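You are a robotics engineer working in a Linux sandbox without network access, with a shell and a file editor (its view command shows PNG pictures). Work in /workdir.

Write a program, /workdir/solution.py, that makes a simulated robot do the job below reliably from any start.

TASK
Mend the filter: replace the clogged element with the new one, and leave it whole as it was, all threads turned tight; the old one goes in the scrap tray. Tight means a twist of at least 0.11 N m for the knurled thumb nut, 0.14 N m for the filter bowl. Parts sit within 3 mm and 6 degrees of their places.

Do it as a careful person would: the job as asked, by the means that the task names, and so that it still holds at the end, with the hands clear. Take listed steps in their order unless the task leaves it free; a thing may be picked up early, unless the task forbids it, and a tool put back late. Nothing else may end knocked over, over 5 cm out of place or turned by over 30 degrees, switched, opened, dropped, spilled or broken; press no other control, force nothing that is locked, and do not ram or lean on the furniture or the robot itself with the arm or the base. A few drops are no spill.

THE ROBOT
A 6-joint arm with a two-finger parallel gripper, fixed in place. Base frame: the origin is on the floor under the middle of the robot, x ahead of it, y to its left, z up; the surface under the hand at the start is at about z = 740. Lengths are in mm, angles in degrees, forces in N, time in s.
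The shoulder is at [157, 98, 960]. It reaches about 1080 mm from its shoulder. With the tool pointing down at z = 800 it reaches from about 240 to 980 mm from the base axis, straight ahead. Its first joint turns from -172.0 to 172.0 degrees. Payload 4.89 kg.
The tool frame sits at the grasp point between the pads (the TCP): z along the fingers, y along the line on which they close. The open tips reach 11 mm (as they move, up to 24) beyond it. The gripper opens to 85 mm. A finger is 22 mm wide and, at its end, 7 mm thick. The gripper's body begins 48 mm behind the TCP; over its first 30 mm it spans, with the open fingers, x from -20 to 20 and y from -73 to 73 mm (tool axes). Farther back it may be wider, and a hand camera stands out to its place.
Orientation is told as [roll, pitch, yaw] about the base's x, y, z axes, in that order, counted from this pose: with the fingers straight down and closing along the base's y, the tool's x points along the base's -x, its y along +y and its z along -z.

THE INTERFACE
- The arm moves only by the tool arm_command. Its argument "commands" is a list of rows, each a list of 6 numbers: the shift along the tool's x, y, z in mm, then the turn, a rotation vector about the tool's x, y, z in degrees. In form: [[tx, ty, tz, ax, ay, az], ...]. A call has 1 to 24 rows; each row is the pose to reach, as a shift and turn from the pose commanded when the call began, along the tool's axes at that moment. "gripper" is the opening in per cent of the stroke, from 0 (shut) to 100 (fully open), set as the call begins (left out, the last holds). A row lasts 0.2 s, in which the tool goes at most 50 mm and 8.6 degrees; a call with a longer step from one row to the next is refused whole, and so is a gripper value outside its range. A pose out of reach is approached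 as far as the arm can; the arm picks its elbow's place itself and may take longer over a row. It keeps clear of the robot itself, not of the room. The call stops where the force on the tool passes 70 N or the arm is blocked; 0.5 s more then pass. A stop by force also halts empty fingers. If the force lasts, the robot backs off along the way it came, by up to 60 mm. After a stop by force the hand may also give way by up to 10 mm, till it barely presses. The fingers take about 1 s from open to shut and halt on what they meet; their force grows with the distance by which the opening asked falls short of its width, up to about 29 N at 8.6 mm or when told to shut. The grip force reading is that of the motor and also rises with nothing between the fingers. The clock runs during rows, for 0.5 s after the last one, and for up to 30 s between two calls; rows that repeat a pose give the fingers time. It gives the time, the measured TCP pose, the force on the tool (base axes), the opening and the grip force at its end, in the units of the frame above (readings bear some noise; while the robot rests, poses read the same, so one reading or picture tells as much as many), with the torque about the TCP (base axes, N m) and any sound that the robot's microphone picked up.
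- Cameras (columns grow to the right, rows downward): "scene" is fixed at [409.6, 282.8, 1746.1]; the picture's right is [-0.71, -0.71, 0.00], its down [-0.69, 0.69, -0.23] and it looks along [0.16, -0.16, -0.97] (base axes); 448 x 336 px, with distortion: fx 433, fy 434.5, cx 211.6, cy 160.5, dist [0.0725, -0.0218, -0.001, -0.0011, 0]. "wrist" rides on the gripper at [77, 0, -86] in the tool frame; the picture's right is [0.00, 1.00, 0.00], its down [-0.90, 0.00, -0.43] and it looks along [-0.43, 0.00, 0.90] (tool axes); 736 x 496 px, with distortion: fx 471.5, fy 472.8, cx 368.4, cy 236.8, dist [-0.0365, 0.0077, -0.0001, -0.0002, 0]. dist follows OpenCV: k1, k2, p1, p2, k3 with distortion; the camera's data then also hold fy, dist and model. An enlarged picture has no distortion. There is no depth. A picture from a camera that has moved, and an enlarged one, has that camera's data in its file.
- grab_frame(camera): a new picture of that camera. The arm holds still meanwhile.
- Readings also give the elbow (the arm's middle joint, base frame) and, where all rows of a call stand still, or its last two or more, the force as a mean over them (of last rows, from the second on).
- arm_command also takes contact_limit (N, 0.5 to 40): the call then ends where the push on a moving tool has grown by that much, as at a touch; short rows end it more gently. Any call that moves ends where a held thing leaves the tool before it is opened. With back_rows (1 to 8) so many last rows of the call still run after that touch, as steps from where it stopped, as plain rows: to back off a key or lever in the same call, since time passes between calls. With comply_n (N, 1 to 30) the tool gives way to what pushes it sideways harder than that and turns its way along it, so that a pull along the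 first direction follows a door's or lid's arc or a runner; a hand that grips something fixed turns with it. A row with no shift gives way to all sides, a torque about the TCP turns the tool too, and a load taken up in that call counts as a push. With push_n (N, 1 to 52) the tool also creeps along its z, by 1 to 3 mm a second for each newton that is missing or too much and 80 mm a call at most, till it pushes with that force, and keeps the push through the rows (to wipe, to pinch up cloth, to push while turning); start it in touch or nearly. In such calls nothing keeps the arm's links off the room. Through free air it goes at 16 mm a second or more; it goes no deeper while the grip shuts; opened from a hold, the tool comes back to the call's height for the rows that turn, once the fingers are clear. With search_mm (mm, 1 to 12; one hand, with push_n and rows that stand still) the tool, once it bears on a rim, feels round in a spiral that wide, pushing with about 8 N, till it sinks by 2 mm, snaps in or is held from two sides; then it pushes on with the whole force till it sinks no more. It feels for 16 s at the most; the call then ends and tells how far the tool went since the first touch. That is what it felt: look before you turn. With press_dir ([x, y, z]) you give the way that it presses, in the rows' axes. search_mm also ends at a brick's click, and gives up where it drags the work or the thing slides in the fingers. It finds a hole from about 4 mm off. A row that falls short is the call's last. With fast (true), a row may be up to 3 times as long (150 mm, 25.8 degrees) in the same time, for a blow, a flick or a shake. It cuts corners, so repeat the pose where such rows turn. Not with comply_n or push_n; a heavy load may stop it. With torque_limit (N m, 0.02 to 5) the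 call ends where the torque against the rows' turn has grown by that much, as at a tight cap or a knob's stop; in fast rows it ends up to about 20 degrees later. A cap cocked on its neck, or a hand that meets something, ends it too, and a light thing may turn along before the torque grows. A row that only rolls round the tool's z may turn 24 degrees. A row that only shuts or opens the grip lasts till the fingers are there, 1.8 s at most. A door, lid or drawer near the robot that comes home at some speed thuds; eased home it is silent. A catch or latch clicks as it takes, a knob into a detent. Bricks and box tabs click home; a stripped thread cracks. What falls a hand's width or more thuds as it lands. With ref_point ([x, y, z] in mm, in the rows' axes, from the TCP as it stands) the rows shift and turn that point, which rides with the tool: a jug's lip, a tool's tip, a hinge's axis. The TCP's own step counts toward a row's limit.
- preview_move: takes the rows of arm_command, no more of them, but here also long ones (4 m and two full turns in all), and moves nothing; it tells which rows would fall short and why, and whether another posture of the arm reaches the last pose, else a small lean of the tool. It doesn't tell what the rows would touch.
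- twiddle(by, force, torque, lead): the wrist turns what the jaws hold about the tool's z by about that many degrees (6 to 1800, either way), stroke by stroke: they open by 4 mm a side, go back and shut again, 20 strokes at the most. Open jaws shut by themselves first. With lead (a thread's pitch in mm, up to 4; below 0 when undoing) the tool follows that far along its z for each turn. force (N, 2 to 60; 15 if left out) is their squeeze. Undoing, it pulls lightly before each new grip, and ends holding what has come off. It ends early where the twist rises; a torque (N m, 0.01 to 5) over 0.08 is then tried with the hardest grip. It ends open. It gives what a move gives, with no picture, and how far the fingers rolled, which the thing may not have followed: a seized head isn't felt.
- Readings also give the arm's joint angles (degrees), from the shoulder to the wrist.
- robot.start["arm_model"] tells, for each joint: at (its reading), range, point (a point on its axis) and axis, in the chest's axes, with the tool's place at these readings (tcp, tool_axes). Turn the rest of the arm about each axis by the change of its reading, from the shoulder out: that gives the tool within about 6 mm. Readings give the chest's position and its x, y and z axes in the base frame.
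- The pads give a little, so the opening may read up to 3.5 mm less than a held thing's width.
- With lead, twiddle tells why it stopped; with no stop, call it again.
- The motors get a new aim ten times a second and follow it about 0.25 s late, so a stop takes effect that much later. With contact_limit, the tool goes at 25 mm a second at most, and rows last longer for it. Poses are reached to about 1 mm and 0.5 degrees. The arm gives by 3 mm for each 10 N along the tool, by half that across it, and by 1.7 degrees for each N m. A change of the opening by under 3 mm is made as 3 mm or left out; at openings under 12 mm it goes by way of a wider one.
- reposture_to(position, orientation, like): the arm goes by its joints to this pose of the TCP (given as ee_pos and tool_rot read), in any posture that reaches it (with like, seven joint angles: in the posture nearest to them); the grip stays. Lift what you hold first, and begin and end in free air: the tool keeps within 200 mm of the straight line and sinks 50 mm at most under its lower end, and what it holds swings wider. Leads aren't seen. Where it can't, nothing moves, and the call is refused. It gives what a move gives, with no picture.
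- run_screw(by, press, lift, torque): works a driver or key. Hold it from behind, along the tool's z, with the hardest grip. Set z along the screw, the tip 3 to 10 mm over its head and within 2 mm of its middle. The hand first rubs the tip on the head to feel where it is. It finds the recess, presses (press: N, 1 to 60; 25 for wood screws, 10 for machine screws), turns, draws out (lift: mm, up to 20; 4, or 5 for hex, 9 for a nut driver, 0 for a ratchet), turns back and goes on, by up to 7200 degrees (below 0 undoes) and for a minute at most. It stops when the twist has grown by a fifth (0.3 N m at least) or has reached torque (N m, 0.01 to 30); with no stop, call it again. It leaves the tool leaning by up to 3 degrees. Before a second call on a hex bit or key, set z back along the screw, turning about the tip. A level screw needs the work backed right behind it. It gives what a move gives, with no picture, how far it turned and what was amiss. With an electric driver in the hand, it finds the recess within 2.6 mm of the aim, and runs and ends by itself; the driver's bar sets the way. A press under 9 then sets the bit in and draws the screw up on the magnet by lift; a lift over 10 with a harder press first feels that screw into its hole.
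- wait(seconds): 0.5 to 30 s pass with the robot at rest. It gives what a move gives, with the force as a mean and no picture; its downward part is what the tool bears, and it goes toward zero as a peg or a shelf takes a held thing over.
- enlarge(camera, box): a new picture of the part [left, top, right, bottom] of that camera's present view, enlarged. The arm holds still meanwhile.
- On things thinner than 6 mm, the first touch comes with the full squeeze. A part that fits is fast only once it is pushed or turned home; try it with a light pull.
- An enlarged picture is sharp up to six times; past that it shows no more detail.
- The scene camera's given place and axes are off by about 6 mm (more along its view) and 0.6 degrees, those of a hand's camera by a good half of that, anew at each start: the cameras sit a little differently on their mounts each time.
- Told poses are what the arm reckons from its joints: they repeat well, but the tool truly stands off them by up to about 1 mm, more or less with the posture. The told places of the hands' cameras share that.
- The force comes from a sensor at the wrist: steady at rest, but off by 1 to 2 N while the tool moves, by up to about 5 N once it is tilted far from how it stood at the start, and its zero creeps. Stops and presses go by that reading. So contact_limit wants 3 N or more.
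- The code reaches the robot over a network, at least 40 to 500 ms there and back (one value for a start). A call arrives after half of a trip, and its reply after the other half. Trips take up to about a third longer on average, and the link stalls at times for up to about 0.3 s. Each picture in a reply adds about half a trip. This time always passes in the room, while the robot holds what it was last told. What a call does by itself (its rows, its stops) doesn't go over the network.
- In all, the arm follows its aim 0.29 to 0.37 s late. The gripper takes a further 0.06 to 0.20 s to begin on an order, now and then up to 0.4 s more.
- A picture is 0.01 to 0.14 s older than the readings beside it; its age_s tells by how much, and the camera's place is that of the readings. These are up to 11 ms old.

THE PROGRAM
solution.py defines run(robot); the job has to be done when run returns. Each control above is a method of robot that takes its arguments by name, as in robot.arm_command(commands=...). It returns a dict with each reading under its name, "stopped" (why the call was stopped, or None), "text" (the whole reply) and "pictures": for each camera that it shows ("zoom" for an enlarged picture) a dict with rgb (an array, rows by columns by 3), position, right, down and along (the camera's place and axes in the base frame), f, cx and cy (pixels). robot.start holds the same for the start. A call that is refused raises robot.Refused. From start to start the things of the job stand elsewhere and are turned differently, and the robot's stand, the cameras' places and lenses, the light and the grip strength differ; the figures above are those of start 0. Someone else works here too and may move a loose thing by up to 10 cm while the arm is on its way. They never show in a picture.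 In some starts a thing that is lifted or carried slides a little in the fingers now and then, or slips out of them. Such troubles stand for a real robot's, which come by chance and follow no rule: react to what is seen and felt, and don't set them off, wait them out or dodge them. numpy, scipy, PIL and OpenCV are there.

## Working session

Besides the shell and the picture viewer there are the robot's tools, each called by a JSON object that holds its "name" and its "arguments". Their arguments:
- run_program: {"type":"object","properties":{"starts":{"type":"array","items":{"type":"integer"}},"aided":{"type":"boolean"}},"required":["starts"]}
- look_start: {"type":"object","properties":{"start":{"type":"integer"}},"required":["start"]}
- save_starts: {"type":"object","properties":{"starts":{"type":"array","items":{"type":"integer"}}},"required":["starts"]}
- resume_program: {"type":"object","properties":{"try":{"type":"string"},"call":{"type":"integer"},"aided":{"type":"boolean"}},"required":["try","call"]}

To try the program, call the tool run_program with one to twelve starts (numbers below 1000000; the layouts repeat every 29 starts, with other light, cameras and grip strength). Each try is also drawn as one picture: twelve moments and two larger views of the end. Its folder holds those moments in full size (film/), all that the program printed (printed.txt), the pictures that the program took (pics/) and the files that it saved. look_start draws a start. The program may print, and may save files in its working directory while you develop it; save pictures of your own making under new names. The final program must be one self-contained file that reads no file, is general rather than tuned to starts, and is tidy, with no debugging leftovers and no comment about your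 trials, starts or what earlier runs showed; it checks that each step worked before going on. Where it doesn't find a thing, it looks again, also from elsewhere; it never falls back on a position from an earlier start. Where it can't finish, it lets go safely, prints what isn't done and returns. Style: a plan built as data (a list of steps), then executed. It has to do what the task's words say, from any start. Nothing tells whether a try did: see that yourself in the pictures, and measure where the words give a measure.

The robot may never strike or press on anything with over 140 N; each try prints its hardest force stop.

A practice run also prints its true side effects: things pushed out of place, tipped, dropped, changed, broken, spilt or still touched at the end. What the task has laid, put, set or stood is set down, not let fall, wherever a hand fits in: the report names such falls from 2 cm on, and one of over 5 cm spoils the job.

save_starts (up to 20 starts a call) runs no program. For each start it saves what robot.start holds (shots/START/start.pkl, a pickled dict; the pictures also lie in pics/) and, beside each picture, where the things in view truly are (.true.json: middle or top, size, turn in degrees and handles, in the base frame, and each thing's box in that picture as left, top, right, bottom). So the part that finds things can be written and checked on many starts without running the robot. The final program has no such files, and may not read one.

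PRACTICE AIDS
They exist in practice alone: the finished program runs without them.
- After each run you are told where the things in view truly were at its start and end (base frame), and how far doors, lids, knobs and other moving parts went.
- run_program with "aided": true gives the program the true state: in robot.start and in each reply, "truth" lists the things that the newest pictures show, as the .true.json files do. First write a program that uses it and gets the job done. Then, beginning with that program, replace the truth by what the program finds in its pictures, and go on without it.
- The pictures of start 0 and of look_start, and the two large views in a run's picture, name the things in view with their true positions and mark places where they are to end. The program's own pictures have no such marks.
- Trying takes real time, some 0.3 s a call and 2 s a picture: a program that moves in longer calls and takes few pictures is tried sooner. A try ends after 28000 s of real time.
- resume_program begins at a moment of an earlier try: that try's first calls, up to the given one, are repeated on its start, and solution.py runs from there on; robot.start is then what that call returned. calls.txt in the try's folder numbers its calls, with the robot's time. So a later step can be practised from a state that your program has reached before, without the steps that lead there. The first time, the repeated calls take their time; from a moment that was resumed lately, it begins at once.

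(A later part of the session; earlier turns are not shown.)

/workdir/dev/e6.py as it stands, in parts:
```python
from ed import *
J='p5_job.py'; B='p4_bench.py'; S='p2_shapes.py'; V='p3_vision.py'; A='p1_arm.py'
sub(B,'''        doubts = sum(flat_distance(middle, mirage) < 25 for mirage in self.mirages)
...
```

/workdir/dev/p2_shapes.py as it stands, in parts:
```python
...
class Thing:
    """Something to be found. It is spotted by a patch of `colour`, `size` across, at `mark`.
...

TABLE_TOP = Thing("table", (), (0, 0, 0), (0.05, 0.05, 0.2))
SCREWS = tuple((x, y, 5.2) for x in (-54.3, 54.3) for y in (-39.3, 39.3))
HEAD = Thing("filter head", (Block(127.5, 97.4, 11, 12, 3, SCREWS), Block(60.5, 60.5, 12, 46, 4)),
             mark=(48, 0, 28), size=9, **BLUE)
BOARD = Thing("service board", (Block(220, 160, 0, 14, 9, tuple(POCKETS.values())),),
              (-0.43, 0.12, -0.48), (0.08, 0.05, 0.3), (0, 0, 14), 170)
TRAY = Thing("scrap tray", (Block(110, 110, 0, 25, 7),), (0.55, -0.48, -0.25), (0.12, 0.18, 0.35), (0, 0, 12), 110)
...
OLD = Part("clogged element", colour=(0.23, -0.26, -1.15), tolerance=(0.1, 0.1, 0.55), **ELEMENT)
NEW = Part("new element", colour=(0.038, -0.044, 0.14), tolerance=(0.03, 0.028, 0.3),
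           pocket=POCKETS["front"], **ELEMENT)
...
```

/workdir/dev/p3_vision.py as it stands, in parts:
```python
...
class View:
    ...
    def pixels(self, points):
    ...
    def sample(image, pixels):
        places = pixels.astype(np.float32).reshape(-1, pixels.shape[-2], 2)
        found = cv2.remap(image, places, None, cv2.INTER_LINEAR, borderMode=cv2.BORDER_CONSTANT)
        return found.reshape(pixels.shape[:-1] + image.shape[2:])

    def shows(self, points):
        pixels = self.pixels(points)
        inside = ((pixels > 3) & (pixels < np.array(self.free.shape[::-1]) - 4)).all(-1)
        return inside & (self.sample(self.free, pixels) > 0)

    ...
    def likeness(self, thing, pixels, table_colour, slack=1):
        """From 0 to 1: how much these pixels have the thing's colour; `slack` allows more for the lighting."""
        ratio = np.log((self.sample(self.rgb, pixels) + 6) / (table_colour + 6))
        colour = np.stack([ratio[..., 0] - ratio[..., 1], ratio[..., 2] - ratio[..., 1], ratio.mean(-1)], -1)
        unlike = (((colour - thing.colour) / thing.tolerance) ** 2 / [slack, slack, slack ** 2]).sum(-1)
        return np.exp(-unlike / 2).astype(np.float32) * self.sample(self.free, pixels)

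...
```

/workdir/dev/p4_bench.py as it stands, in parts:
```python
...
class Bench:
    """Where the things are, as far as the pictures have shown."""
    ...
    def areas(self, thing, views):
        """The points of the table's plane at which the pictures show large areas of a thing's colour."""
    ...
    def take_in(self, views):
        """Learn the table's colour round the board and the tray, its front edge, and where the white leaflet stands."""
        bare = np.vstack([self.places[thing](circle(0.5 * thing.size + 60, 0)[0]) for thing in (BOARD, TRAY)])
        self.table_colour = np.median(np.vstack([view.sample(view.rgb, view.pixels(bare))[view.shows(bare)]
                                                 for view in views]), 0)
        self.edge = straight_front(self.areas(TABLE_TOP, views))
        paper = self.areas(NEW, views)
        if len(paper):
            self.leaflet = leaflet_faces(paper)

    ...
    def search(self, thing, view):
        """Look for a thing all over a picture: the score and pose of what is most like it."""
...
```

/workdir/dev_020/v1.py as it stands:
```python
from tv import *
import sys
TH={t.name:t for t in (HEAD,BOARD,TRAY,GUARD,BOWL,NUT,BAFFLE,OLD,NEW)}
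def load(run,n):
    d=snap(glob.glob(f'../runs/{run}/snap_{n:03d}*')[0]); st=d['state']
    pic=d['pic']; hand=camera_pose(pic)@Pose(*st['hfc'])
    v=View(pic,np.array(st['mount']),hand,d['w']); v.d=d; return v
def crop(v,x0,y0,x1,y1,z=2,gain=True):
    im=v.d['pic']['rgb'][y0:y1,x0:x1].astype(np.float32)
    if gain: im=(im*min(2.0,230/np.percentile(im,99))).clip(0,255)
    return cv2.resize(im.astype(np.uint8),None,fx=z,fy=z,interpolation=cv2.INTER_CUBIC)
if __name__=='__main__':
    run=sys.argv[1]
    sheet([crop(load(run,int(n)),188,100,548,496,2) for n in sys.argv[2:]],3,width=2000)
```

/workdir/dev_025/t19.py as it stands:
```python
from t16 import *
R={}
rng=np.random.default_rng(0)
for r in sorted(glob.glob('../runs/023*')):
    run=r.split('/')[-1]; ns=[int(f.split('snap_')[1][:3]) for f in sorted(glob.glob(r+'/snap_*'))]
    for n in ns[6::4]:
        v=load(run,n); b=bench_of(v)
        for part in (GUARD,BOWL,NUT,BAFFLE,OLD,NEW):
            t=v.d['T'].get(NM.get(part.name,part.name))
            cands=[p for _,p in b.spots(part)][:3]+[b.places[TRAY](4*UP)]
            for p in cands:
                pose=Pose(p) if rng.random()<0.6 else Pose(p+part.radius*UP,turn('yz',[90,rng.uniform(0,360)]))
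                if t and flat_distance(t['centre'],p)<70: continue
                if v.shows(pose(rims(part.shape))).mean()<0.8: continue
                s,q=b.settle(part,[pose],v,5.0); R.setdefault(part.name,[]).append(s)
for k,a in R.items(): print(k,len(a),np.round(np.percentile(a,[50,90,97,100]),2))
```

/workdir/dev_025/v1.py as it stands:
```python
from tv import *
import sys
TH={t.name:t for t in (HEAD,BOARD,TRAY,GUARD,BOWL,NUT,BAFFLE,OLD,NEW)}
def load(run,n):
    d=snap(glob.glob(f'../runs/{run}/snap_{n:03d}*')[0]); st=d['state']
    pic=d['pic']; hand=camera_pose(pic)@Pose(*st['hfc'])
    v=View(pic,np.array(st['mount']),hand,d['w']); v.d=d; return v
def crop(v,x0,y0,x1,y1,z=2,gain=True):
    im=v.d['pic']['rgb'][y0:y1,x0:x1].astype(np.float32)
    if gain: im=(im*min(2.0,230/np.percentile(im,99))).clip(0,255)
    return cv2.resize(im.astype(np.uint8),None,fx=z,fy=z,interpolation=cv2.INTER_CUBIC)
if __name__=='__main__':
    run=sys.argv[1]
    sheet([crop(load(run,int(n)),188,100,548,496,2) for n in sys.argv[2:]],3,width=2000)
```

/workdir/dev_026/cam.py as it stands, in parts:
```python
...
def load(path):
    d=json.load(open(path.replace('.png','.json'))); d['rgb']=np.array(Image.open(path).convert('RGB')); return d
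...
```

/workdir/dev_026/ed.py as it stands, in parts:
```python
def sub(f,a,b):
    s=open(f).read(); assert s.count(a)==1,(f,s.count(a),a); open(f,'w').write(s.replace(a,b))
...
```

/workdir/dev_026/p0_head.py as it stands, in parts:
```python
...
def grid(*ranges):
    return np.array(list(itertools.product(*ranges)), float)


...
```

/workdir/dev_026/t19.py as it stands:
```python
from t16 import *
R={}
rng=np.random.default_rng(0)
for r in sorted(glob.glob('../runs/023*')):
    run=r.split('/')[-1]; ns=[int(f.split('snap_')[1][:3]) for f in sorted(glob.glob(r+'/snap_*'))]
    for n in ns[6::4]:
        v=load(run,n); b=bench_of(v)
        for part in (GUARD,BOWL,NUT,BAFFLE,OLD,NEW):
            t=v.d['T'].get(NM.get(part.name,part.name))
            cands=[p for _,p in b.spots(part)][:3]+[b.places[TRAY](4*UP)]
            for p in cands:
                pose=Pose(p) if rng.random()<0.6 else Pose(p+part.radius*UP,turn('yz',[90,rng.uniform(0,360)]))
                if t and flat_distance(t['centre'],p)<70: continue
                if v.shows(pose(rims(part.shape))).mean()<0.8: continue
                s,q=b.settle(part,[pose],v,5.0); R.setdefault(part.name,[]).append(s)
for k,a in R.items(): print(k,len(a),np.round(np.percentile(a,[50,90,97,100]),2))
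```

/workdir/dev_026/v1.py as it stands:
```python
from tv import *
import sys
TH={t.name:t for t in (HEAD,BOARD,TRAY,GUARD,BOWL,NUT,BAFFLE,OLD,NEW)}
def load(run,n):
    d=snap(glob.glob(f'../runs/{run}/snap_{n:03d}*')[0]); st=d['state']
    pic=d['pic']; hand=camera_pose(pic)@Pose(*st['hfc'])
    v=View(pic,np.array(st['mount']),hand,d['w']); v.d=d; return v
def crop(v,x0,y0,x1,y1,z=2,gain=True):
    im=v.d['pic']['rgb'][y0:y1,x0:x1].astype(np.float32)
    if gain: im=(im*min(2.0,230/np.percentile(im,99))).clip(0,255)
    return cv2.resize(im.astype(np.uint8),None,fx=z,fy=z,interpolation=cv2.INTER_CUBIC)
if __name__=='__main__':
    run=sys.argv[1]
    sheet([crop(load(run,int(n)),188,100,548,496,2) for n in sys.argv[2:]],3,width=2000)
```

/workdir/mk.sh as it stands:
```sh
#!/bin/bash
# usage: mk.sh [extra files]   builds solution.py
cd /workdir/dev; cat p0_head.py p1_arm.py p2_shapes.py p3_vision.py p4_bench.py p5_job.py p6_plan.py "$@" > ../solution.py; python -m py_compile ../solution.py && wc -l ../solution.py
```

```bash
cd /workdir/dev; sed -n 330,630p p5_job.py
```

```text
        aim = aim_for()
        self.go(aim.raised(16 + self.overhang(aim)))
        if not self.lower_onto(aim, (6.0 if self.plain else 20.0) + self.overhang(aim)):
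            raise Trouble(f"the {part.name} meets something above its place")
        self.bench.places[part] = self.let_go()
        self.rise()
        self.line_up(part, lambda: self.vantage(part))

    def lay_down(self):
        """Lay the held part on the open table with its top toward the robot, where it can be stood up."""
        part = self.held
        spot = max(self.bench.open_table(), key=lambda spot: min(self.bench.room(spot[None] + 25 * UP, part), 90))

        def aim_for():
            pitch = self.lean - np.copysign(90, self.lean)
            yaw = np.clip(wrap(heading(-spot) - heading(tool_axes(0, pitch) @ self.grasp.axis)), -135, 135)
            return Aim(spot + part.radius * UP - tool_axes(yaw, pitch) @ self.grasp(part.middle), yaw, pitch)

        self.leave(aim_for)

    def set_down(self, spots):
        """Stand the held part on the first of the spots that has room for it and the hand, and is within reach."""
        part, options = self.held, []
        overhang = self.overhang(self.aim_to_stand(spots[0], 0))
        for foot in spots:
            merits = [self.merit(self.aim_to_stand(foot + overhang * UP, yaw), part) for yaw in YAWS]
            apart = self.bench.room(foot + part.body + 10 * UP, part) - 6 - 0.2 * part.height
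            near = spare_reach(Aim(foot + part.hold * UP).hand) + 4
            options.append((min(max(merits), apart, near), foot, YAWS[np.argmax(merits)]))
            if options[-1][0] > 4:
                break
        _, foot, yaw = max(options, key=lambda option: option[0])
        self.leave(lambda: self.aim_to_stand(foot, yaw))

    # -- the filter

    def over_filter(self, z, yaw=0.0):
        return Aim(at_height(self.bench.places[HEAD].origin, z), yaw)

    def tug(self):
        """Pull lightly on what is held. True if it is fast."""
        low, slack = self.arm.aim, self.arm.force[2]
        self.arm.move(low.raised(2.5), step=1.3, rest=2)
        fast = self.arm.force[2] < slack - 3.0 or self.feel(low.raised(10), 1.0, 5.0)
        if fast:
            self.arm.move(low, step=1.3)
        return fast

    def wind_back(self, part, z, wrist):
        """Open round a threaded part, roll the wrist to this angle and centre the hand again."""
        self.arm.roll(self.arm.wrist - wrist, opening=2 * part.radius + 9)
        self.go(self.over_filter(z, self.arm.aim.yaw))

    def unscrew(self, part, z):
        """Turn a part off its thread, stroke by stroke; it ends held."""
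        for _ in range(int(1.6 * part.catch / part.lead) + 3):
            self.wind_back(part, z, WRIST_END)
            self.arm.roll(self.arm.wrist + WRIST_END, part.lead, opening=0)
            if abs(self.arm.opening - 2 * part.radius) > 3.5:
                break
            z = min(z + part.lead * 2 * WRIST_END / 360, TABLE + part.seat + part.catch + part.hold)
            if not self.tug():
                return
        self.arm.grip(part.gape)
        raise Trouble(f"the {part.name} does not come off its thread")

    def take_off(self, part):
        """Take the uppermost part off the filter."""
        self.line_up(HEAD, lambda: self.over_filter(CRUISE + 8), part.gape)
        seat = self.bench.seat_of(part)
        aim = self.over_filter(seat.origin[2] + part.hold)
        self.go(aim.at(max(aim.point[2], seat.origin[2] + part.height + 20) + 10))
        if self.feel(aim, 4.0) and self.arm.hand.origin[2] > aim.point[2] + 4:
            raise Trouble(f"the hand met something on its way to the {part.name}")
        if part.lead:
            self.unscrew(part, aim.point[2])
            self.note_held(part, Pose(self.arm.hand.origin - part.hold * UP), self.arm.aim)
        else:
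            self.close_on(part, seat, replace(aim, point=self.arm.hand.origin))
        self.bench.fitted.remove(part)
        self.rise()

    def offer(self, part, yaw_for):
        """Lower the held part onto the filter till it bears on its seat, thread or catch."""
        clear = TABLE + max(solid.high for solid in (ROD, *stacked(self.bench.fitted))) + 10

        def aim_at(z):
            return self.aim_to_stand(at_height(self.bench.places[HEAD].origin, z), yaw_for())

        self.line_up(HEAD, lambda: aim_at(clear + 8))
        self.doubted = True
        if not self.sits_square():
            raise Trouble(f"the {part.name} has slid in the fingers")
        self.go(aim_at(clear - 4))
        aim = aim_at(TABLE + part.seat + part.catch)
        for attempt in range(6):
            if self.lower_onto(aim, 2.8):
                return
            if attempt % 2:
                self.arm.wriggle()
                aim = self.arm.aim.at(aim.point[2])
                self.bench.places[HEAD].origin[:2] = self.held_pose().origin[:2]
        raise Trouble(f"the {part.name} meets something above its place")

    def sits_square(self):
        """Whether the held part is near enough to how it should be held to be fitted so."""
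        aside, _, deep = self.grasp.origin
        overlap = self.held.wall + tip_reach(2 * self.held.radius) - deep
        straight = 180 - self.grasp.tilt < (2.5 if self.held.lead else 10)
        return self.plain and straight and abs(aside) < 8 and deep > self.held.hold - 10 and overlap > 3

    def screw_on(self, part):
        """Turn a part that bears on its thread down to its seat and tighten it."""
        travel = 360 * part.catch / part.lead
        turned, snug = 0.0, False
        self.go(self.arm.aim.raised(-0.8))
        while not snug:
            first, start = turned == 0, self.arm.wrist
            near = turned + 2 * WRIST_END > travel - 240
            snug = self.arm.roll(start - WRIST_END, part.lead, 8.0 if first or near else 15.0,
                                 self.grasp.origin * first, opening=0, torque_limit=0.08)
            turned += self.arm.wrist - start
            z = TABLE + part.seat + part.hold + max(part.catch - part.lead * turned / 360, 0.0)
            if first:
                if not self.tug():
                    raise Trouble(f"the {part.name} did not catch its thread")
                self.held = None
                self.bench.fitted.append(part)
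                self.arm.held_width = None
            if turned > travel + 1100:
                raise Trouble(f"the {part.name} does not reach its seat")
            if not snug or self.arm.wrist > WRIST_END - 35:
                self.wind_back(part, z, 0 if snug else -WRIST_END)
        if turned < travel - 450:
            raise Trouble(f"the {part.name} binds on its thread")
        self.tighten(part)

    def tighten(self, part):
        self.arm.grip(0)
        twists = []
        while len(twists) < 14 and (not twists or twists[-1] < 1.5 * part.tight):
            self.arm.roll(-2.5, part.lead)
            twists.append(abs(self.arm.twist))
        if np.median(twists[-3:]) < 1.15 * part.tight and twists[-1] < 1.5 * part.tight:
            raise Trouble(f"the {part.name} does not get tight")

    def push_home(self, part):
        """Press a part into its catch with the fingertips, which stand on its top."""
        top = self.over_filter(TABLE + part.seat + part.height + tip_reach(part.radius), self.arm.aim.yaw)
        self.go(top.raised(14), step=12)
        self.arm.grip(part.radius)
        self.feel(top.raised(-4), 1.0)
        before = self.arm.hand.origin[2]
        self.feel(top.raised(-14), 0.8, 29.0)
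        home = "snap" in self.arm.reading["text"] or self.arm.hand.origin[2] < before - 0.8
        self.arm.move(self.arm.aim.raised(14), step=3)
        if not home:
            raise Trouble(f"the {part.name} does not snap into place")

    def shows_fitted(self, part, most):
        """Whether a look shows the part on the filter, at most this far above its seat."""
        view = self.line_up(HEAD, lambda: self.over_filter(CRUISE + 8), STROKE)
        seat = self.bench.seat_of(part)
        starts = view.scan(part.shape, [seat @ Pose(most / 2 * UP)], (0, 0, most / 2 + 1), 1.0)
        poses = [fit(part.shape, start, [view], (0.4, 0.4, 3, 0.3, 0.3, 0)) for start in starts]
        return any(self.bench.score(part, pose, view) > SEEN and pose.origin[2] < seat.origin[2] + most
                   for pose in poses)

    def fetch(self, part):
        """Get a part into the hand from wherever it is, held so that it can be stood upright."""
        if self.held is None and part in self.bench.fitted:
            self.take_off(part)
        elif self.held is None:
            self.pick_up(part)
        if abs(self.lean) > MOST_LEAN:
            self.lay_down()
            self.pick_up(part)

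    def recover(self, trouble, part=None):
        """Get the hand into the clear after a trouble, and find out where the step's part now is."""
        if isinstance(trouble, Slipped) and self.held:
            where, part, self.held = self.held_pose().origin, self.held, None
            self.bench.places[part] = Pose(self.bench.resting(where, part))
            self.robot.wait(seconds=2.0)
        elif not self.held:
            self.arm.grip(min(self.arm.opening + 10, STROKE))
        self.rise()
        if part is None or self.held:
            return
        if part in self.bench.fitted:
            self.bench.fitted.remove(part)
        last = self.bench.places.pop(part, None)
        by_filter = last is None or flat_distance(last.origin, self.bench.places[HEAD].origin) < 60
        if by_filter and self.shows_fitted(part, 14):
            self.bench.fitted.append(part)
        else:
            self.find(part, last or self.bench.places[HEAD])

    # -- the steps

    def survey(self):
        """Find the board and the tray, learn the table round them, and find the filter and the new element."""
        def locate(*things):
            for thing in things:
                score, pose = max((self.bench.search(thing, view) for view in views), key=lambda item: item[0])
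                if score > 0.55:
                    self.bench.places[thing] = pose
                else:
                    self.find(thing)

        views = []
        for aim in LOOKOUTS[:2]:
            self.travel(aim, STROKE)
            views.append(self.look())
        self.bench.table_colour = np.median(np.vstack([view.rgb[view.free > 0] for view in views]), 0)
        locate(BOARD, TRAY)
        self.bench.take_in(views)
        locate(HEAD, NEW)

    def measure_filter(self):
        """Look at the filter from all round, which also tells how the camera sits on the hand."""
        views = [self.line_up(HEAD, lambda: self.over_filter(TABLE + 290), STROKE)]
        shape = HEAD.shape + stacked([GUARD]) + stacked([BOWL])[:1]
        for yaw in (-90, 90, 0):
            self.travel(self.over_filter(TABLE + 185, yaw))
            views.append(self.look())
            self.mount[:] = 0
            for view in views:
                view.set_mount(self.mount)
            pose = fit(shape, self.bench.places[HEAD], views, LEVEL, (16, 12, 8, 5, 3, 2, 2, 2), mount=self.mount)
            self.bench.places[HEAD] = pose
        if min(view.match(shape, pose) for view in views) < 0.55:
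            self.mount[:] = 0
            raise Trouble("the views of the filter do not agree")

    def make_ready(self, part):
        """Stand the new part in its pocket if it lies, or stands where the others are to go."""
        if self.held is None:
            place = self.bench.places[part]
            others = [other for other in self.bench.fitted if other.pocket]
            spot = self.bench.places[BOARD].local(place.origin)
            if place.tilt < 45 and all(flat_distance(spot, other.pocket) > other.radius + 43 for other in others):
                return
        self.park(part)

    def park(self, part):
        if self.held is None:
            self.look_over(BOARD)
        self.fetch(part)
        self.set_down(self.bench.spots(part))
        if self.bench.places[part].tilt > 45:
            raise Trouble(f"the {part.name} fell over")

    def scrap(self, part):
        places = self.bench.places
        if self.held is None:
            self.look_over(TRAY)
        self.fetch(part)
        self.set_down([places[TRAY](FLOORS[TRAY] * UP)])
        self.look_over(TRAY)
        if np.abs(places[TRAY].local(places[part](part.middle))[:2]).max() > 42:
            raise Trouble(f"the {part.name} is not in the tray")

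    def put_on(self, part):
        """Fit a part on the filter and make it fast."""
        self.fetch(part)
        if self.doubted or not self.sits_square():
            self.park(part)
            self.fetch(part)
        head = self.bench.places[HEAD]
        if part.lead:
            self.offer(part, lambda: self.arm.yaw_for_wrist(head.origin, -WRIST_END))
        else:
            turned = wrap(heading(head.axes[:, 0]) - self.spun) * (part is GUARD)
            self.offer(part, lambda: turned if abs(turned) < 135 else wrap(turned + 180))
        if part.lead:
            self.screw_on(part)
            self.arm.grip(part.gape)
        else:
            self.let_go()
            self.bench.fitted.append(part)
            if part.catch:
                self.push_home(part)
        self.rise()
        if not self.shows_fitted(part, 2.5):
            raise Trouble(f"the {part.name} is not on its seat")

    def withdraw(self):
        self.travel(LOOKOUTS[0], STROKE)

    def give_up(self):
        """Leave what is held standing on the bench, and take the hand away."""
        if self.held and abs(self.lean) > MOST_LEAN:
            self.lay_down()
        elif self.held:
            self.set_down(self.bench.open_table())
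        self.withdraw()
```

```bash
cd /workdir/dev; cat t22.py spy.py drop.py ed.py; cat ../lg.sh ../lq.sh; ls ../runs
```

```text
from t16 import *
for r in sorted(glob.glob(f'../runs/{sys.argv[1]}_*')):
    run=r.split('/')[-1]
    ns=[int(f.split('snap_')[1][:3]) for f in sorted(glob.glob(r+'/snap_*_survey.pkl'))][:2]
    vs=[load(run,n) for n in ns]; T=vs[1].d['T']
    b=Bench(); b.table_colour=np.median(np.vstack([view.rgb[view.free > 0] for view in vs]), 0)
    s=''
    for t,nm in ((BOARD,'filter service board'),(TRAY,'scrap tray'),(HEAD,'filter head'),(NEW,'new element')):
        if t is HEAD: b.take_in(vs)
        sc,p=max((b.search(t,v) for v in vs),key=lambda i:i[0]); b.places[t]=p
        s+=f" | {sc:.2f} {flat_distance(p(t.middle) if t is NEW else p.origin,T.get(nm,{'centre':p.origin})['centre']):3.0f}"
    print(run[1:],s)


# ---- development wrapper: logs calls, keeps pictures with truth
import pickle as _pk, time as _time, traceback as _tb, sys as _sys, copy as _copy
class Spy:
    SKIP=('clock','ee_pos','tool_rot','contact_force','torque','gripper_width','grip_force','joint angles','elbow','chest position','chest axes',"joints allow a turn about the tool's z of",'mean force')
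    def __init__(s, robot):
        s.r = robot; s.start = robot.start; s.Refused = robot.Refused; s.last = robot.start; s.n = 0; s.tag = ''; s.job = None; s.depth = 0; s.inhand = None
        s.f = open('log.txt', 'w'); s.T = {}; s.note(robot.start)
        if 'wrist' not in s.start['pictures']:
            s.start = dict(s.start); s.start['pictures'] = robot.grab_frame(camera='wrist')['pictures']; s.n += 1
    def say(s, *a): print(' ' * s.depth, *a, file=s.f, flush=True)
    def note(s, r):
        for t in r.get('truth') or []:
            if 'centre' not in t or 'yaw' not in t or 'mailer' in t['name']: continue
            o = s.T.get(t['name'])
            if o is None or np.abs(np.subtract(o['centre'], t['centre'])).max() > 0.5 or o['tilt'] != t['tilt']:
                s.say('      TRUE', t['name'], *[int(v) for v in t['centre']], 'yaw', int(t['yaw']), 'tilt', t['tilt'])
            s.T[t['name']] = t
            j = s.job
            if j is not None and j.held is not None and {'thumb nut': 'knurled thumb nut', 'baffle': 'baffle disc'}.get(j.held.name, j.held.name) == t["name"] and 'ee_pos' in r:
                h = Pose(np.array(r['ee_pos']), turn('xyz', r['tool_rot']) @ TOOL_DOWN); o = h.local(t['centre'])
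                if s.inhand is None or s.inhand[0] is not j.held or np.abs(o - s.inhand[1]).max() > 2.2:
                    s.say('      SLID' if s.inhand and s.inhand[0] is j.held else '      HOLD', t['name'], np.round(o, 1), 'tilt', t['tilt']); s.inhand = (j.held, o)
            elif j is not None and j.held is None: s.inhand = None
    def state(s):
        j = s.job
        if j is None: return None
        P = lambda p: None if p is None else (p.origin, p.axes)
        return dict(mount=j.mount.copy(), held=j.held and j.held.name, grasp=P(j.grasp), spun=j.spun, places={t.name: P(p) for t, p in j.bench.places.items()},
                    fitted=[p.name for p in j.bench.fitted], white=j.bench.table_colour, leaflet=j.bench.leaflet, hfc=P(j.hand_from_camera), width=j.arm.held_width)
    def __getattr__(s, name):
        def call(**k):
            r = getattr(s.r, name)(**k); s.n += 1
            if 'ee_pos' in r:
                s.last = r
                s.say(s.n, f"t{r['clock']:.0f}", *r['ee_pos'], 'r', *r['tool_rot'], 'F', *np.round(r.get('mean force', r['contact_force']), 1), 'T', r['torque'][2], 'w', r['gripper_width'],
                      *[l.split('; the commanded')[0].replace('the force on the tool changed by as much as was asked', 'touch') for l in r['text'].split('\n') if l.split(':')[0] not in s.SKIP])
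            for cam, pic in r['pictures'].items():
                pic = dict(pic); pic['png'] = cv2.imencode('.png', pic.pop('rgb'))[1]
                tag = s.tag + '_' + _sys._getframe(3).f_code.co_name if s.job else s.tag
                s.note(r)
                _pk.dump(dict(pic=pic, tag=tag, p=s.last['ee_pos'], rot=s.last['tool_rot'], w=s.last['gripper_width'], truth=r.get('truth'), T=dict(s.T), state=s.state()), open(f'snap_{s.n:03d}_{tag}.pkl', 'wb'))
                s.say(s.n, 'PIC', tag)
            s.note(r)
            return r
        return call
def _fmt(x):
    if isinstance(x, Thing): return x.name
    if isinstance(x, Pose): return f"[{x.origin[0]:.1f} {x.origin[1]:.1f} {x.origin[2]:.1f} tilt {x.tilt:.0f} yaw {heading(x.axes[:, 0] if x.tilt < 45 else x.axis):.0f}]"
    if isinstance(x, Aim): return f"<{x.point[0]:.1f} {x.point[1]:.1f} {x.point[2]:.1f} y{x.yaw:.0f} p{x.pitch:.1f}>"
    if isinstance(x, tuple): return '(' + ' '.join(map(_fmt, x)) + ')'
    if isinstance(x, (float, np.floating)): return f'{x:.2f}'
    if isinstance(x, View) or callable(x) or isinstance(x, list): return '.'
    return str(x)
def restore(job, st):
    things = {t.name: t for t in (HEAD, BOARD, TRAY, GUARD, BOWL, NUT, BAFFLE, OLD, NEW)}
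    A = lambda p: Pose(np.array(p[0]), np.array(p[1]))
    job.mount = np.array(st['mount']); job.held = things.get(st['held']); job.grasp = st['grasp'] and A(st['grasp']); job.spun = st['spun']
    job.bench.places = {things[n]: A(p) for n, p in st['places'].items()}; job.bench.fitted = [things[n] for n in st['fitted']]
    job.bench.table_colour = np.array(st['white']); job.bench.leaflet = np.array(st['leaflet']); job.arm.held_width = st['width']; job.hand_from_camera = A(st['hfc'])
def watch(robot):
    s = Spy(robot)
    def wrap_(cls, name, before=True, after=None):
        f = getattr(cls, name)
        def g(self, *a, **k):
            if before: s.say('>', name, *map(_fmt, a))
            s.depth += 1
            try: r = f(self, *a, **k)
            except Exception as e:
                s.say('!', name, repr(e)); raise
            finally: s.depth -= 1
            if after: s.say('<', name, *[_fmt(x) for x in after(self, a, r)])
            return r
        setattr(cls, name, g)
    for n in ('find', 'pick_up', 'set_down', 'unscrew', 'take_off', 'screw_on', 'tighten', 'push_home', 'recover', 'lay_down', 'drag', 'carry'): wrap_(Job, n)
    wrap_(Job, 'look', False)
    for n in ('offer', 'shows_fitted'): wrap_(Job, n, True, lambda j, a, r: [r])
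    wrap_(Job, 'best_grasp', False, lambda j, a, r: [r[0], j.merit(r[0], a[0])])
    wrap_(Job, 'measure_grasp', False, lambda j, a, r: [j.held, *j.grasp.origin, 'lean', j.lean, 'match', a[0].match(j.held.shape, a[0].hand @ j.grasp)])
    wrap_(Bench, 'sight', False, lambda b, a, r: [a[0], r, b.places.get(a[0]), b.score(a[0], b.places[a[0]], a[1]) if a[0] in b.places else None])
    wrap_(Bench, 'search', False, lambda b, a, r: [a[0], r])
    init = Job.__init__
    def init2(self, r): init(self, r); s.job = self
    Job.__init__ = init2
    co = carry_out
    def co2(job, name, action, *a):
        s.tag = (action.__name__ + '-' + (a[0].name.split()[-1 if a[0] not in (OLD, NEW) else 0] if a else '')); s.say('=====', name, 'at call', s.n, 'cpu', round(_time.process_time()), 'mount', np.round(job.mount * [1, 1, 1, 57.3, 57.3, 57.3], 2))
        _pk.dump(s.state(), open(f'state_{s.n:03d}.pkl', 'wb'))
        try: return co(job, name, action, *a)
        except Exception:
            s.say(_tb.format_exc()); raise
    globals()['carry_out'] = co2
    return s
_run = run
def run(robot):
    _run(watch(robot))

# ---- development only: lets parts go on the way, to exercise the recovery
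_follow0 = Arm.follow
_D = {}
P_DROP = {GUARD: 0.4, BOWL: 0.4, NUT: 0.4, BAFFLE: 0.4, OLD: 0.4, NEW: 0.5}
def _follow(self, way, **k):
    job = _D['s'].job
    key = (job.held, _D['s'].tag)
    if job.held and self.held_width and flat_distance(way[0].point, way[-1].point) > 70 and key not in _D:
        _D[key] = True
        if _D['rng'].random() < P_DROP[job.held]:
            n = int(_D['rng'].integers(1, len(way)))
            _follow0(self, way[:n], **k)
            h = round(job.held_pose().origin[2] - TABLE)
            _D['s'].say('#### DROP', job.held.name, n, len(way), h); print('DROP', job.held.name, _D['s'].n, 'from', h)
            w = self.held_width
            self.send([[0] * 6] * 3, opening=w + 4)
            self.held_width = w
            self.grip(0)
            way = way[n:]
    return _follow0(self, way, **k)
Arm.follow = _follow
def run(robot):
    _D['rng'] = np.random.default_rng(int(abs(np.sum(robot.start['pictures']['wrist']['rgb'].astype(int)))) + SEED)
    _D['s'] = watch(robot); _run(_D['s'])
SEED = 4
def sub(f,a,b):
    s=open(f).read(); assert s.count(a)==1,(f,s.count(a),a); open(f,'w').write(s.replace(a,b))
def between(f,a,b,new):
    s=open(f).read(); i=s.index(a); j=s.index(b,i+1) if b else len(s); open(f,'w').write(s[:i]+new+s[j:])
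#!/bin/bash
# lg.sh RUN FROM TO [grep -v pattern]: log between call numbers
awk -v a=$2 -v b=$3 '{ if ($1 ~ /^[0-9]+$/) n=$1; if (n>=a && n<=b) print }' /workdir/runs/$1/log.txt | sed 's/^ *//' | cut -c1-140 | grep -v "${4:-zzzz}"
#!/bin/bash
# lq.sh RUN FROM TO: short log (no plain moves, no searches)
./lg.sh $1 $2 $3 "PIC\|< search\|^[0-9]* t.* w [0-9.]*$" | cut -c1-${4:-125}
002_start1
004_start0
005_start0
006_start0
007_start0
008_start0
009_start0
010_start0
011_start0
014_start0
015_start1
015_start10
015_start13
015_start14
015_start15
015_start17
015_start21
015_start24
015_start3
015_start4
015_start7
015_start9
016_start0
017_start0
018_start0
019_start0
020_start13
020_start15
020_start3
021_start10
021_start13
021_start3
022_start1
022_start10
022_start12
022_start14
022_start16
022_start17
022_start19
022_start21
022_start24
022_start4
022_start5
022_start9
023_start10
023_start11
023_start12
023_start18
023_start2
023_start20
023_start22
023_start23
023_start24
023_start25
023_start4
023_start8
024_start0
024_start1
024_start13
024_start15
024_start19
024_start26
024_start27
024_start28
024_start3
024_start5
024_start6
024_start7
025_start0
025_start1
025_start13
025_start15
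025_start19
025_start26
025_start27
025_start28
025_start3
025_start5
025_start6
025_start7
026_start100
026_start101
026_start102
026_start103
026_start104
026_start105
026_start106
026_start107
026_start108
026_start109
026_start110
026_start111
027_start112
027_start113
027_start114
027_start115
027_start116
027_start117
027_start118
027_start119
027_start120
027_start121
027_start122
027_start123
```

```bash
cd /workdir/dev; cat t16.py | head -40; cat > t23.py <<'EOF'
from t16 import *
for r in sorted(glob.glob(f'../runs/{sys.argv[1]}_*')):
    run=r.split('/')[-1]
    ns=[int(f.split('snap_')[1][:3]) for f in sorted(glob.glob(r+'/snap_*_survey.pkl'))][:2]
    vs=[load(run,n) for n in ns]; T=vs[1].d['T']
    b=Bench(); b.table_colour=np.median(np.vstack([view.rgb[view.free > 0] for view in vs]), 0)
    for t in (BOARD,TRAY):
        sc,p=max((b.search(t,v) for v in vs),key=lambda i:i[0]); b.places[t]=p
    b.take_in(vs)
    c=np.array(T['new element']['centre'],float)
    s=''
    for v in vs:
        pts=c+grid((-7,0,7),(-7,0,7),(0,))
        if v.shows(pts).all():
            px=v.sample(v.rgb,v.pixels(pts)); ratio=np.log((px+6)/(b.table_colour+6))
            col=np.stack([ratio[..., 0] - ratio[..., 1], ratio[..., 2] - ratio[..., 1], ratio.mean(-1)], -1)
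            s+=f' | {np.median(px,0).round()} {np.median(col,0).round(3)} L {v.likeness(NEW,v.pixels(pts),b.table_colour).mean():.2f}'
    print(run[1:],b.table_colour.round(),s)
EOF
python t23.py '02[567]'
```

```text
from v1 import *
import time
NM={'thumb nut':'knurled thumb nut','baffle':'baffle disc'}
def bench_of(v):
    st=v.d['state']; b=Bench(); b.places={TH[n]:Pose(np.array(p[0]),np.array(p[1])) for n,p in st['places'].items()}
    b.fitted=[TH[n] for n in st['fitted']]; b.table_colour=np.array(st['white']); b.leaflet=np.array(st['leaflet']); return b
def true_pose(v,part,b):
    t=v.d['T'].get(NM.get(part.name,part.name)); c=np.array(t['centre'],float)
    opts=[]
    for k in (0,90,180,270):
        ax=turn('yz',[t['tilt'],t['yaw']+k]); p=Pose(c-ax@part.middle,ax)
        p=fit(part.shape,p,[v],(1,1,1,1,1,0)); opts.append((v.match(part.shape,p),k,p))
    return max(opts,key=lambda o:o[0])
if __name__=='__main__':
  for r in sys.argv[1:]:
    fs=sorted(glob.glob(f'../runs/024_start{r}/snap_*bowl_find*'))[:11]
    for f in fs:
        n=int(f.split('snap_')[1][:3]); v=load(f'024_start{r}',n); b=bench_of(v); b.places.pop(BOWL,None)
        m,k,p=true_pose(v,BOWL,b)
        if v.shows(p(rims(BOWL.shape))).mean()<0.8: continue
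        ps=v.patches(BOWL,b.table_colour); stem=v.along_sight(p(BOWL.mark),TABLE+20)
        d=np.linalg.norm(ps-stem,axis=1) if len(ps) else np.array([999]); t=time.time(); s,q=b.search(BOWL,v)
        print(r,n,f'match {m:.2f} k{k} score {b.score(BOWL,p,v):.2f} patch rank {d.argmin()}/{len(ps)} d {d.min():.0f} | found {s:.2f}', None if q is None else f'err {np.linalg.norm(q(BOWL.middle)-p(BOWL.middle)):.0f} tilt {q.tilt:.0f}', f'{time.time()-t:.1f}s')
25_start0 [136. 152. 157.]  | [66. 73. 73.] [ 0.015 -0.039 -0.701] L 0.30
25_start1 [166. 177. 186.]  | [138. 145. 152.] [ 0.031 -0.053 -0.189] L 0.40
25_start13 [143. 155. 166.]  | [213. 220. 223.] [ 0.048 -0.05   0.338] L 0.76 | [201. 208. 212.] [ 0.047 -0.052  0.286] L 0.80
25_start15 [166. 186. 205.]  | [173. 187. 196.] [ 0.028 -0.055 -0.   ] L 0.61 | [155. 170. 178.] [ 0.043 -0.06  -0.096] L 0.37
25_start19 [183. 193. 204.]  | [193. 200. 206.] [ 0.019 -0.04   0.031] L 0.65 | [161. 163. 164.] [ 0.03  -0.054 -0.165] L 0.40
25_start26 [146. 180. 206.]  | [126. 156. 175.] [ 0.008 -0.054 -0.15 ] L 0.14
25_start27 [143. 153. 160.]  | [112. 122. 125.] [ 0.02  -0.048 -0.231] L 0.32
25_start28 [153. 168. 173.]  | [130. 145. 148.] [ 0.022 -0.039 -0.151] L 0.34 | [116. 131. 134.] [ 0.012 -0.035 -0.251] L 0.35
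25_start3 [166. 183. 194.]  | [231. 240. 242.] [ 0.057 -0.045  0.265] L 0.75
25_start5 [128. 144. 154.]  | [64. 71. 72.] [ 0.014 -0.036 -0.679] L 0.32
25_start6 [138. 148. 159.]  | [136. 140. 144.] [ 0.043 -0.057 -0.065] L 0.45 | [117. 119. 121.] [ 0.035 -0.058 -0.208] L 0.40
25_start7 [ 87.  94. 100.]  | [78. 86. 90.] [ 0.038 -0.049 -0.097] L 0.33 | [83. 88. 90.] [ 0.029 -0.057 -0.068] L 0.42
26_start100 [137. 150. 160.]  | [198. 207. 208.] [ 0.041 -0.057  0.305] L 0.76 | [193. 201. 202.] [ 0.045 -0.057  0.279] L 0.78
26_start101 [126. 145. 158.]  | [119. 137. 144.] [ 0.03  -0.048 -0.067] L 0.34 | [109. 126. 133.] [ 0.023 -0.054 -0.146] L 0.31
26_start102 [130. 143. 156.]  | [124. 135. 140.] [ 0.038 -0.055 -0.069] L 0.44
26_start103 [141. 153. 161.]  | [114. 121. 123.] [ 0.021 -0.046 -0.226] L 0.42 | [169. 176. 175.] [ 0.041 -0.05   0.131] L 0.58
26_start104 [159. 168. 169.]  | [239. 240. 230.] [ 0.045 -0.049  0.348] L 0.75 | [210. 211. 203.] [ 0.046 -0.048  0.222] L 0.90
26_start105 [167. 174. 181.]  | [162. 169. 171.] [ 0.009 -0.031 -0.035] L 0.46 | [128. 135. 136.] [-0.    -0.033 -0.256] L 0.30
26_start106 [177. 174. 168.]  | [198. 190. 177.] [ 0.033 -0.038  0.079] L 0.47 | [129. 136. 134.] [ 0.026 -0.035 -0.27 ] L 0.32
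26_start107 [152. 162. 168.]  | [ 96. 102. 103.] [ 0.006 -0.036 -0.454] L 0.25
26_start108 [154. 167. 175.]  | [228. 235. 232.] [ 0.046 -0.053  0.328] L 0.76
26_start109 [153. 175. 191.]  | [130. 142. 145.] [ 0.035 -0.055 -0.208] L 0.39
26_start110 [131. 146. 157.]  | [ 94. 112. 123.] [ 0.017 -0.035 -0.269] L 0.26
26_start111 [159. 170. 176.]  | [231. 236. 234.] [ 0.046 -0.047  0.321] L 0.80
27_start112 [137. 145. 149.]  | [115. 122. 122.] [-0.003 -0.027 -0.174] L 0.24 | [108. 109. 105.] [ 0.032 -0.056 -0.277] L 0.36
27_start113 [148. 153. 154.]  | [130. 134. 131.] [ 0.019 -0.037 -0.134] L 0.42
27_start114 [157. 159. 164.]  | [121. 118. 114.] [ 0.036 -0.039 -0.291] L 0.26
27_start115 [164. 164. 161.]  | [125. 125. 121.] [ 0.009 -0.032 -0.269] L 0.28 | [129. 129. 126.] [ 0.023 -0.036 -0.23 ] L 0.31
27_start116 [148. 160. 169.]  | [100. 114. 120.] [-0.05  -0.004 -0.341] L 0.37
27_start117 [155. 191. 211.]  | [ 86. 115. 123.] [-0.028 -0.045 -0.508] L 0.14
27_start118 [156. 162. 162.]  | [ 95. 106. 108.] [ 0.013 -0.043 -0.422] L 0.36
27_start119 [151. 157. 157.]  | [215. 212. 201.] [ 0.046 -0.053  0.29 ] L 0.80
27_start120 [172. 176. 181.]  | [128. 133. 134.] [ 0.032 -0.033 -0.279] L 0.33
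27_start121 [128. 138. 147.]  | [114. 121. 124.] [ 0.014 -0.041 -0.136] L 0.43
27_start122 [166. 164. 157.]  | [142. 141. 132.] [-0.015 -0.015 -0.153] L 0.15 | [71. 87. 89.] [ 0.016 -0.048 -0.649] L 0.37
27_start123 [161. 167. 171.]  | [152. 162. 165.] [ 0.034 -0.052 -0.041] L 0.34 | [123. 129. 129.] [ 0.026 -0.049 -0.259] L 0.42
```

```bash
cd /workdir/dev; cat t20.py t19.py; cat v1.py | head -30
```

```text
from t19 import *
import pickle,collections
S=pickle.load(open('set.pkl','rb')); cache={}
def setup(run,n,name):
    if run not in cache: cache[run]=survey_of(run)[0]
    v=load(run,n); b=bench_of(v); s=cache[run]; b.table_colour,b.edge,b.leaflet=s.table_colour,s.edge,s.leaflet
    part=TH[name]; b.places.pop(part,None); return v,b,part
if __name__=='__main__':
    names=sys.argv[1].split(',') if len(sys.argv)>1 else None
    res=collections.defaultdict(list); t0=time.time()
    for run,n,name,c,tilt in S:
        if names and not any(k in name for k in names): continue
        v,b,part=setup(run,n,name)
        s,p=b.search(part,v); err=999 if p is None else np.linalg.norm((p(part.middle)-c))
        ok=err<12 and s>0.42
        res[name,30<tilt<150].append((ok,s))
        if not ok:
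            m,k,q=true_pose(v,part,b); ps=v.patches(part,b.table_colour,b.edge); d=np.linalg.norm(ps-v.along_sight(q(part.mark),TABLE+20),axis=1) if len(ps) else np.array([999])
            print(run[1:],n,name,c,tilt,f'found {s:.2f} err {err:.0f} | true match {m:.2f} score {b.score(part,q,v):.2f} lik {b.likelihood(part,q):.1f} patch {d.argmin()}/{len(ps)} d {d.min():.0f}')
    for k,r in res.items(): print(k,sum(o for o,_ in r),'/',len(r),'mean',np.mean([s for o,s in r if o] or [0]).round(2))
    print(time.time()-t0)
from t16 import *
def survey_of(run):
    r='../runs/'+run
    ns=[int(f.split('snap_')[1][:3]) for f in sorted(glob.glob(r+'/snap_*_survey.pkl'))][:2]
    vs=[load(run,n) for n in ns]
    b=Bench(); b.table_colour=np.median(np.vstack([view.rgb[view.free > 0] for view in vs]), 0); rough=b.table_colour
    st=snap(sorted(glob.glob(r+'/snap_*'))[5])['state']
    for t in (BOARD,TRAY): b.places[t]=Pose(*map(np.array,st['places'][t.name]))
    b.take_in(vs); return b,vs,rough
if __name__=='__main__':
  for r in sorted(glob.glob('../runs/02[3567]_*')):
    run=r.split('/')[-1]
    b,vs,rough=survey_of(run)
    T={}
    for f in sorted(glob.glob(r+'/snap_*'))[:14]:
        T.update(snap(f)['T'])
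    lf=T.get('air filter leaflet')
    ax=turn('z',lf['yaw']+90); c=np.array(lf['centre'],float)
    front=at_height(c,741)-97*ax[:,0]
    s=f"off {np.round(b.off_leaflet(np.array([front,front+200*ax[:,1],front-200*ax[:,1]])),0)}"
    pts=np.array([front+ax[:,0]*d*96/266+d*UP+ax[:,1]*y for d in range(4,60,3) for y in range(-190,190,5)])
    cs=np.vstack([v.sample(v.rgb,v.pixels(pts))[v.shows(pts)] for v in vs]); cs=cs[cs.mean(1)>np.percentile(cs.mean(1),60)]
    q=np.log((np.median(cs,0)+6)/(b.table_colour+6)); s+=f" paper {q[0]-q[1]:.3f} {q[2]-q[1]:.3f} {q.mean():.2f}"
    print(run[1:],np.round(np.log(b.table_colour/rough),2),s,'edge',np.round(b.edge.origin[:2]),round(heading(b.edge.axes[:,0])),'in',[round(b.edge.local(b.places[t].origin)[0]) for t in (BOARD,TRAY)])
from tv import *
import sys
TH={t.name:t for t in (HEAD,BOARD,TRAY,GUARD,BOWL,NUT,BAFFLE,OLD,NEW)}
def load(run,n):
    d=snap(glob.glob(f'../runs/{run}/snap_{n:03d}*')[0]); st=d['state']
    pic=d['pic']; hand=camera_pose(pic)@Pose(*st['hfc'])
    v=View(pic,np.array(st['mount']),hand,d['w']); v.d=d; return v
def crop(v,x0,y0,x1,y1,z=2,gain=True):
    im=v.d['pic']['rgb'][y0:y1,x0:x1].astype(np.float32)
    if gain: im=(im*min(2.0,230/np.percentile(im,99))).clip(0,255)
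    return cv2.resize(im.astype(np.uint8),None,fx=z,fy=z,interpolation=cv2.INTER_CUBIC)
if __name__=='__main__':
    run=sys.argv[1]
    sheet([crop(load(run,int(n)),188,100,548,496,2) for n in sys.argv[2:]],3,width=2000)
```

```bash
cd /workdir/dev; (timeout 250 python t20.py 'new element' | tail -20 > /tmp/a.txt &) ; cp p2_shapes.py /tmp/p2.bak; sleep 3; python - <<'EOF'
from ed import *
sub('p2_shapes.py','''TABLE_TOP = Thing("table", (), (0, 0, 0), (0.05, 0.05, 0.2))
''','''TABLE_TOP = Thing("table", (), (0, 0, 0), (0.05, 0.05, 0.2))
PAPER = Thing("leaflet", (), (0.038, -0.044, 0.14), (0.03, 0.028, 0.3))
''')
sub('p2_shapes.py','colour=(0.038, -0.044, 0.14), tolerance=(0.03, 0.028, 0.3),','colour=(0.038, -0.062, 0.0), tolerance=(0.036, 0.034, 0.48),')
sub('p4_bench.py','self.areas(NEW, views)','self.areas(PAPER, views)')
EOF
head -5 tv.py; timeout 250 python t20.py 'new element' | tail -20; echo OLD; cat /tmp/a.txt
```

```text
import sys, glob, pickle
src=''.join(open(f'/workdir/dev/{n}').read() for n in sorted(__import__('os').listdir('/workdir/dev')) if n.startswith('p') and n[1].isdigit())
exec(src)
from data import snap, sheet
def view_of(d, mount=np.zeros(6)):
('new element', True) 48 / 48 mean 0.81
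('new element', False) 21 / 21 mean 0.94
33.452203035354614
OLD
('new element', True) 48 / 48 mean 0.81
('new element', False) 21 / 21 mean 0.94
33.240015745162964
```

```bash
cd /workdir/dev; (timeout 550 python t22.py '02[35]' > /tmp/a.txt &) ; timeout 550 python t22.py '02[67]'; sleep 5; cat /tmp/a.txt
```

```text
26_start100  | 0.81   5 | 0.96   7 | 0.82   4 | 0.79   4
26_start101  | 0.74   2 | 0.95   3 | 0.85   3 | 0.97   4
26_start102  | 0.63   4 | 0.93   4 | 0.73   4 | 0.84   5
26_start103  | 0.75   6 | 0.98   6 | 0.77   9 | 0.86  10
26_start104  | 0.83   4 | 0.95   1 | 0.85   4 | 0.85   4
26_start105  | 0.77   6 | 0.99   6 | 0.83   3 | 0.97   4
26_start106  | 0.82   7 | 0.92  10 | 0.86   9 | 0.98  10
26_start107  | 0.83   6 | 0.96   3 | 0.89   4 | 0.98   5
26_start108  | 0.80   2 | 0.95   3 | 0.79   1 | 0.86   1
26_start109  | 0.80   3 | 0.96   3 | 0.83   3 | 0.98   3
26_start110  | 0.61   7 | 0.88  10 | 0.69   7 | 0.91   7
26_start111  | 0.76   4 | 0.95   2 | 0.80   5 | 0.78   6
27_start112  | 0.78   3 | 0.96   6 | 0.86   3 | 0.97   3
27_start113  | 0.81   3 | 0.96   3 | 0.87   2 | 0.97   3
27_start114  | 0.81   3 | 0.97   6 | 0.79   3 | 0.97   3
27_start115  | 0.74   6 | 0.89   7 | 0.74   7 | 0.97   5
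27_start116  | 0.81   4 | 0.98   5 | 0.87   4 | 0.99   4
27_start117  | 0.80   0 | 0.95   2 | 0.81   2 | 0.95   1
27_start118  | 0.83   4 | 0.99   5 | 0.86   4 | 0.98   5
27_start119  | 0.81   5 | 0.88  10 | 0.85   6 | 0.68   9
27_start120  | 0.72   1 | 0.87   6 | 0.75   1 | 0.95   7
27_start121  | 0.66   6 | 0.91   3 | 0.78   3 | 0.97   5
27_start122  | 0.70   6 | 0.94   7 | 0.74   6 | 0.94   8
27_start123  | 0.78   2 | 0.94   3 | 0.80   3 | 0.98   4
23_start10  | 0.67   0 | 0.95   3 | 0.70   4 | 0.96   2
23_start11  | 0.76   3 | 0.95   4 | 0.79   5 | 0.97   3
23_start12  | 0.87   6 | 0.96   5 | 0.83   6 | 0.97   5
23_start18  | 0.76   2 | 0.97   2 | 0.83   2 | 0.97   2
23_start2  | 0.85   2 | 0.97   3 | 0.83   3 | 0.97   3
23_start20  | 0.80   1 | 0.96   2 | 0.88   1 | 0.97   1
23_start22  | 0.66   5 | 0.94   6 | 0.74   6 | 0.96   4
23_start23  | 0.79   1 | 0.92   5 | 0.76   1 | 0.96   1
23_start24  | 0.80   3 | 0.98   1 | 0.76   3 | 0.73   3
23_start25  | 0.82   5 | 0.97   7 | 0.83   5 | 0.98   6
23_start4  | 0.77   4 | 0.92   3 | 0.80   2 | 0.94   4
23_start8  | 0.79   2 | 0.94   4 | 0.86   2 | 0.98   1
25_start0  | 0.73   3 | 0.97   4 | 0.81   4 | 0.99   2
25_start1  | 0.73   2 | 0.88   6 | 0.76   4 | 0.97   3
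25_start13  | 0.70   4 | 0.93   5 | 0.73   4 | 0.75   4
25_start15  | 0.84   3 | 0.97   8 | 0.80   4 | 0.88   4
25_start19  | 0.78   1 | 0.89   2 | 0.83   2 | 0.98   2
25_start26  | 0.68   3 | 0.93   2 | 0.82   2 | 0.96  10
25_start27  | 0.69   4 | 0.94   4 | 0.71   6 | 0.97   6
25_start28  | 0.67   5 | 0.92   3 | 0.75   7 | 0.96   3
25_start3  | 0.83   4 | 0.96   7 | 0.81   4 | 0.65   3
25_start5  | 0.71   5 | 0.97   7 | 0.82   2 | 0.97   5
25_start6  | 0.64   6 | 0.84   6 | 0.73   6 | 0.97   5
25_start7  | 0.79   1 | 0.95   2 | 0.83   1 | 0.98   1
```

```bash
cd /workdir; ./mk.sh spy.py
```

```text
1649 ../solution.py
```

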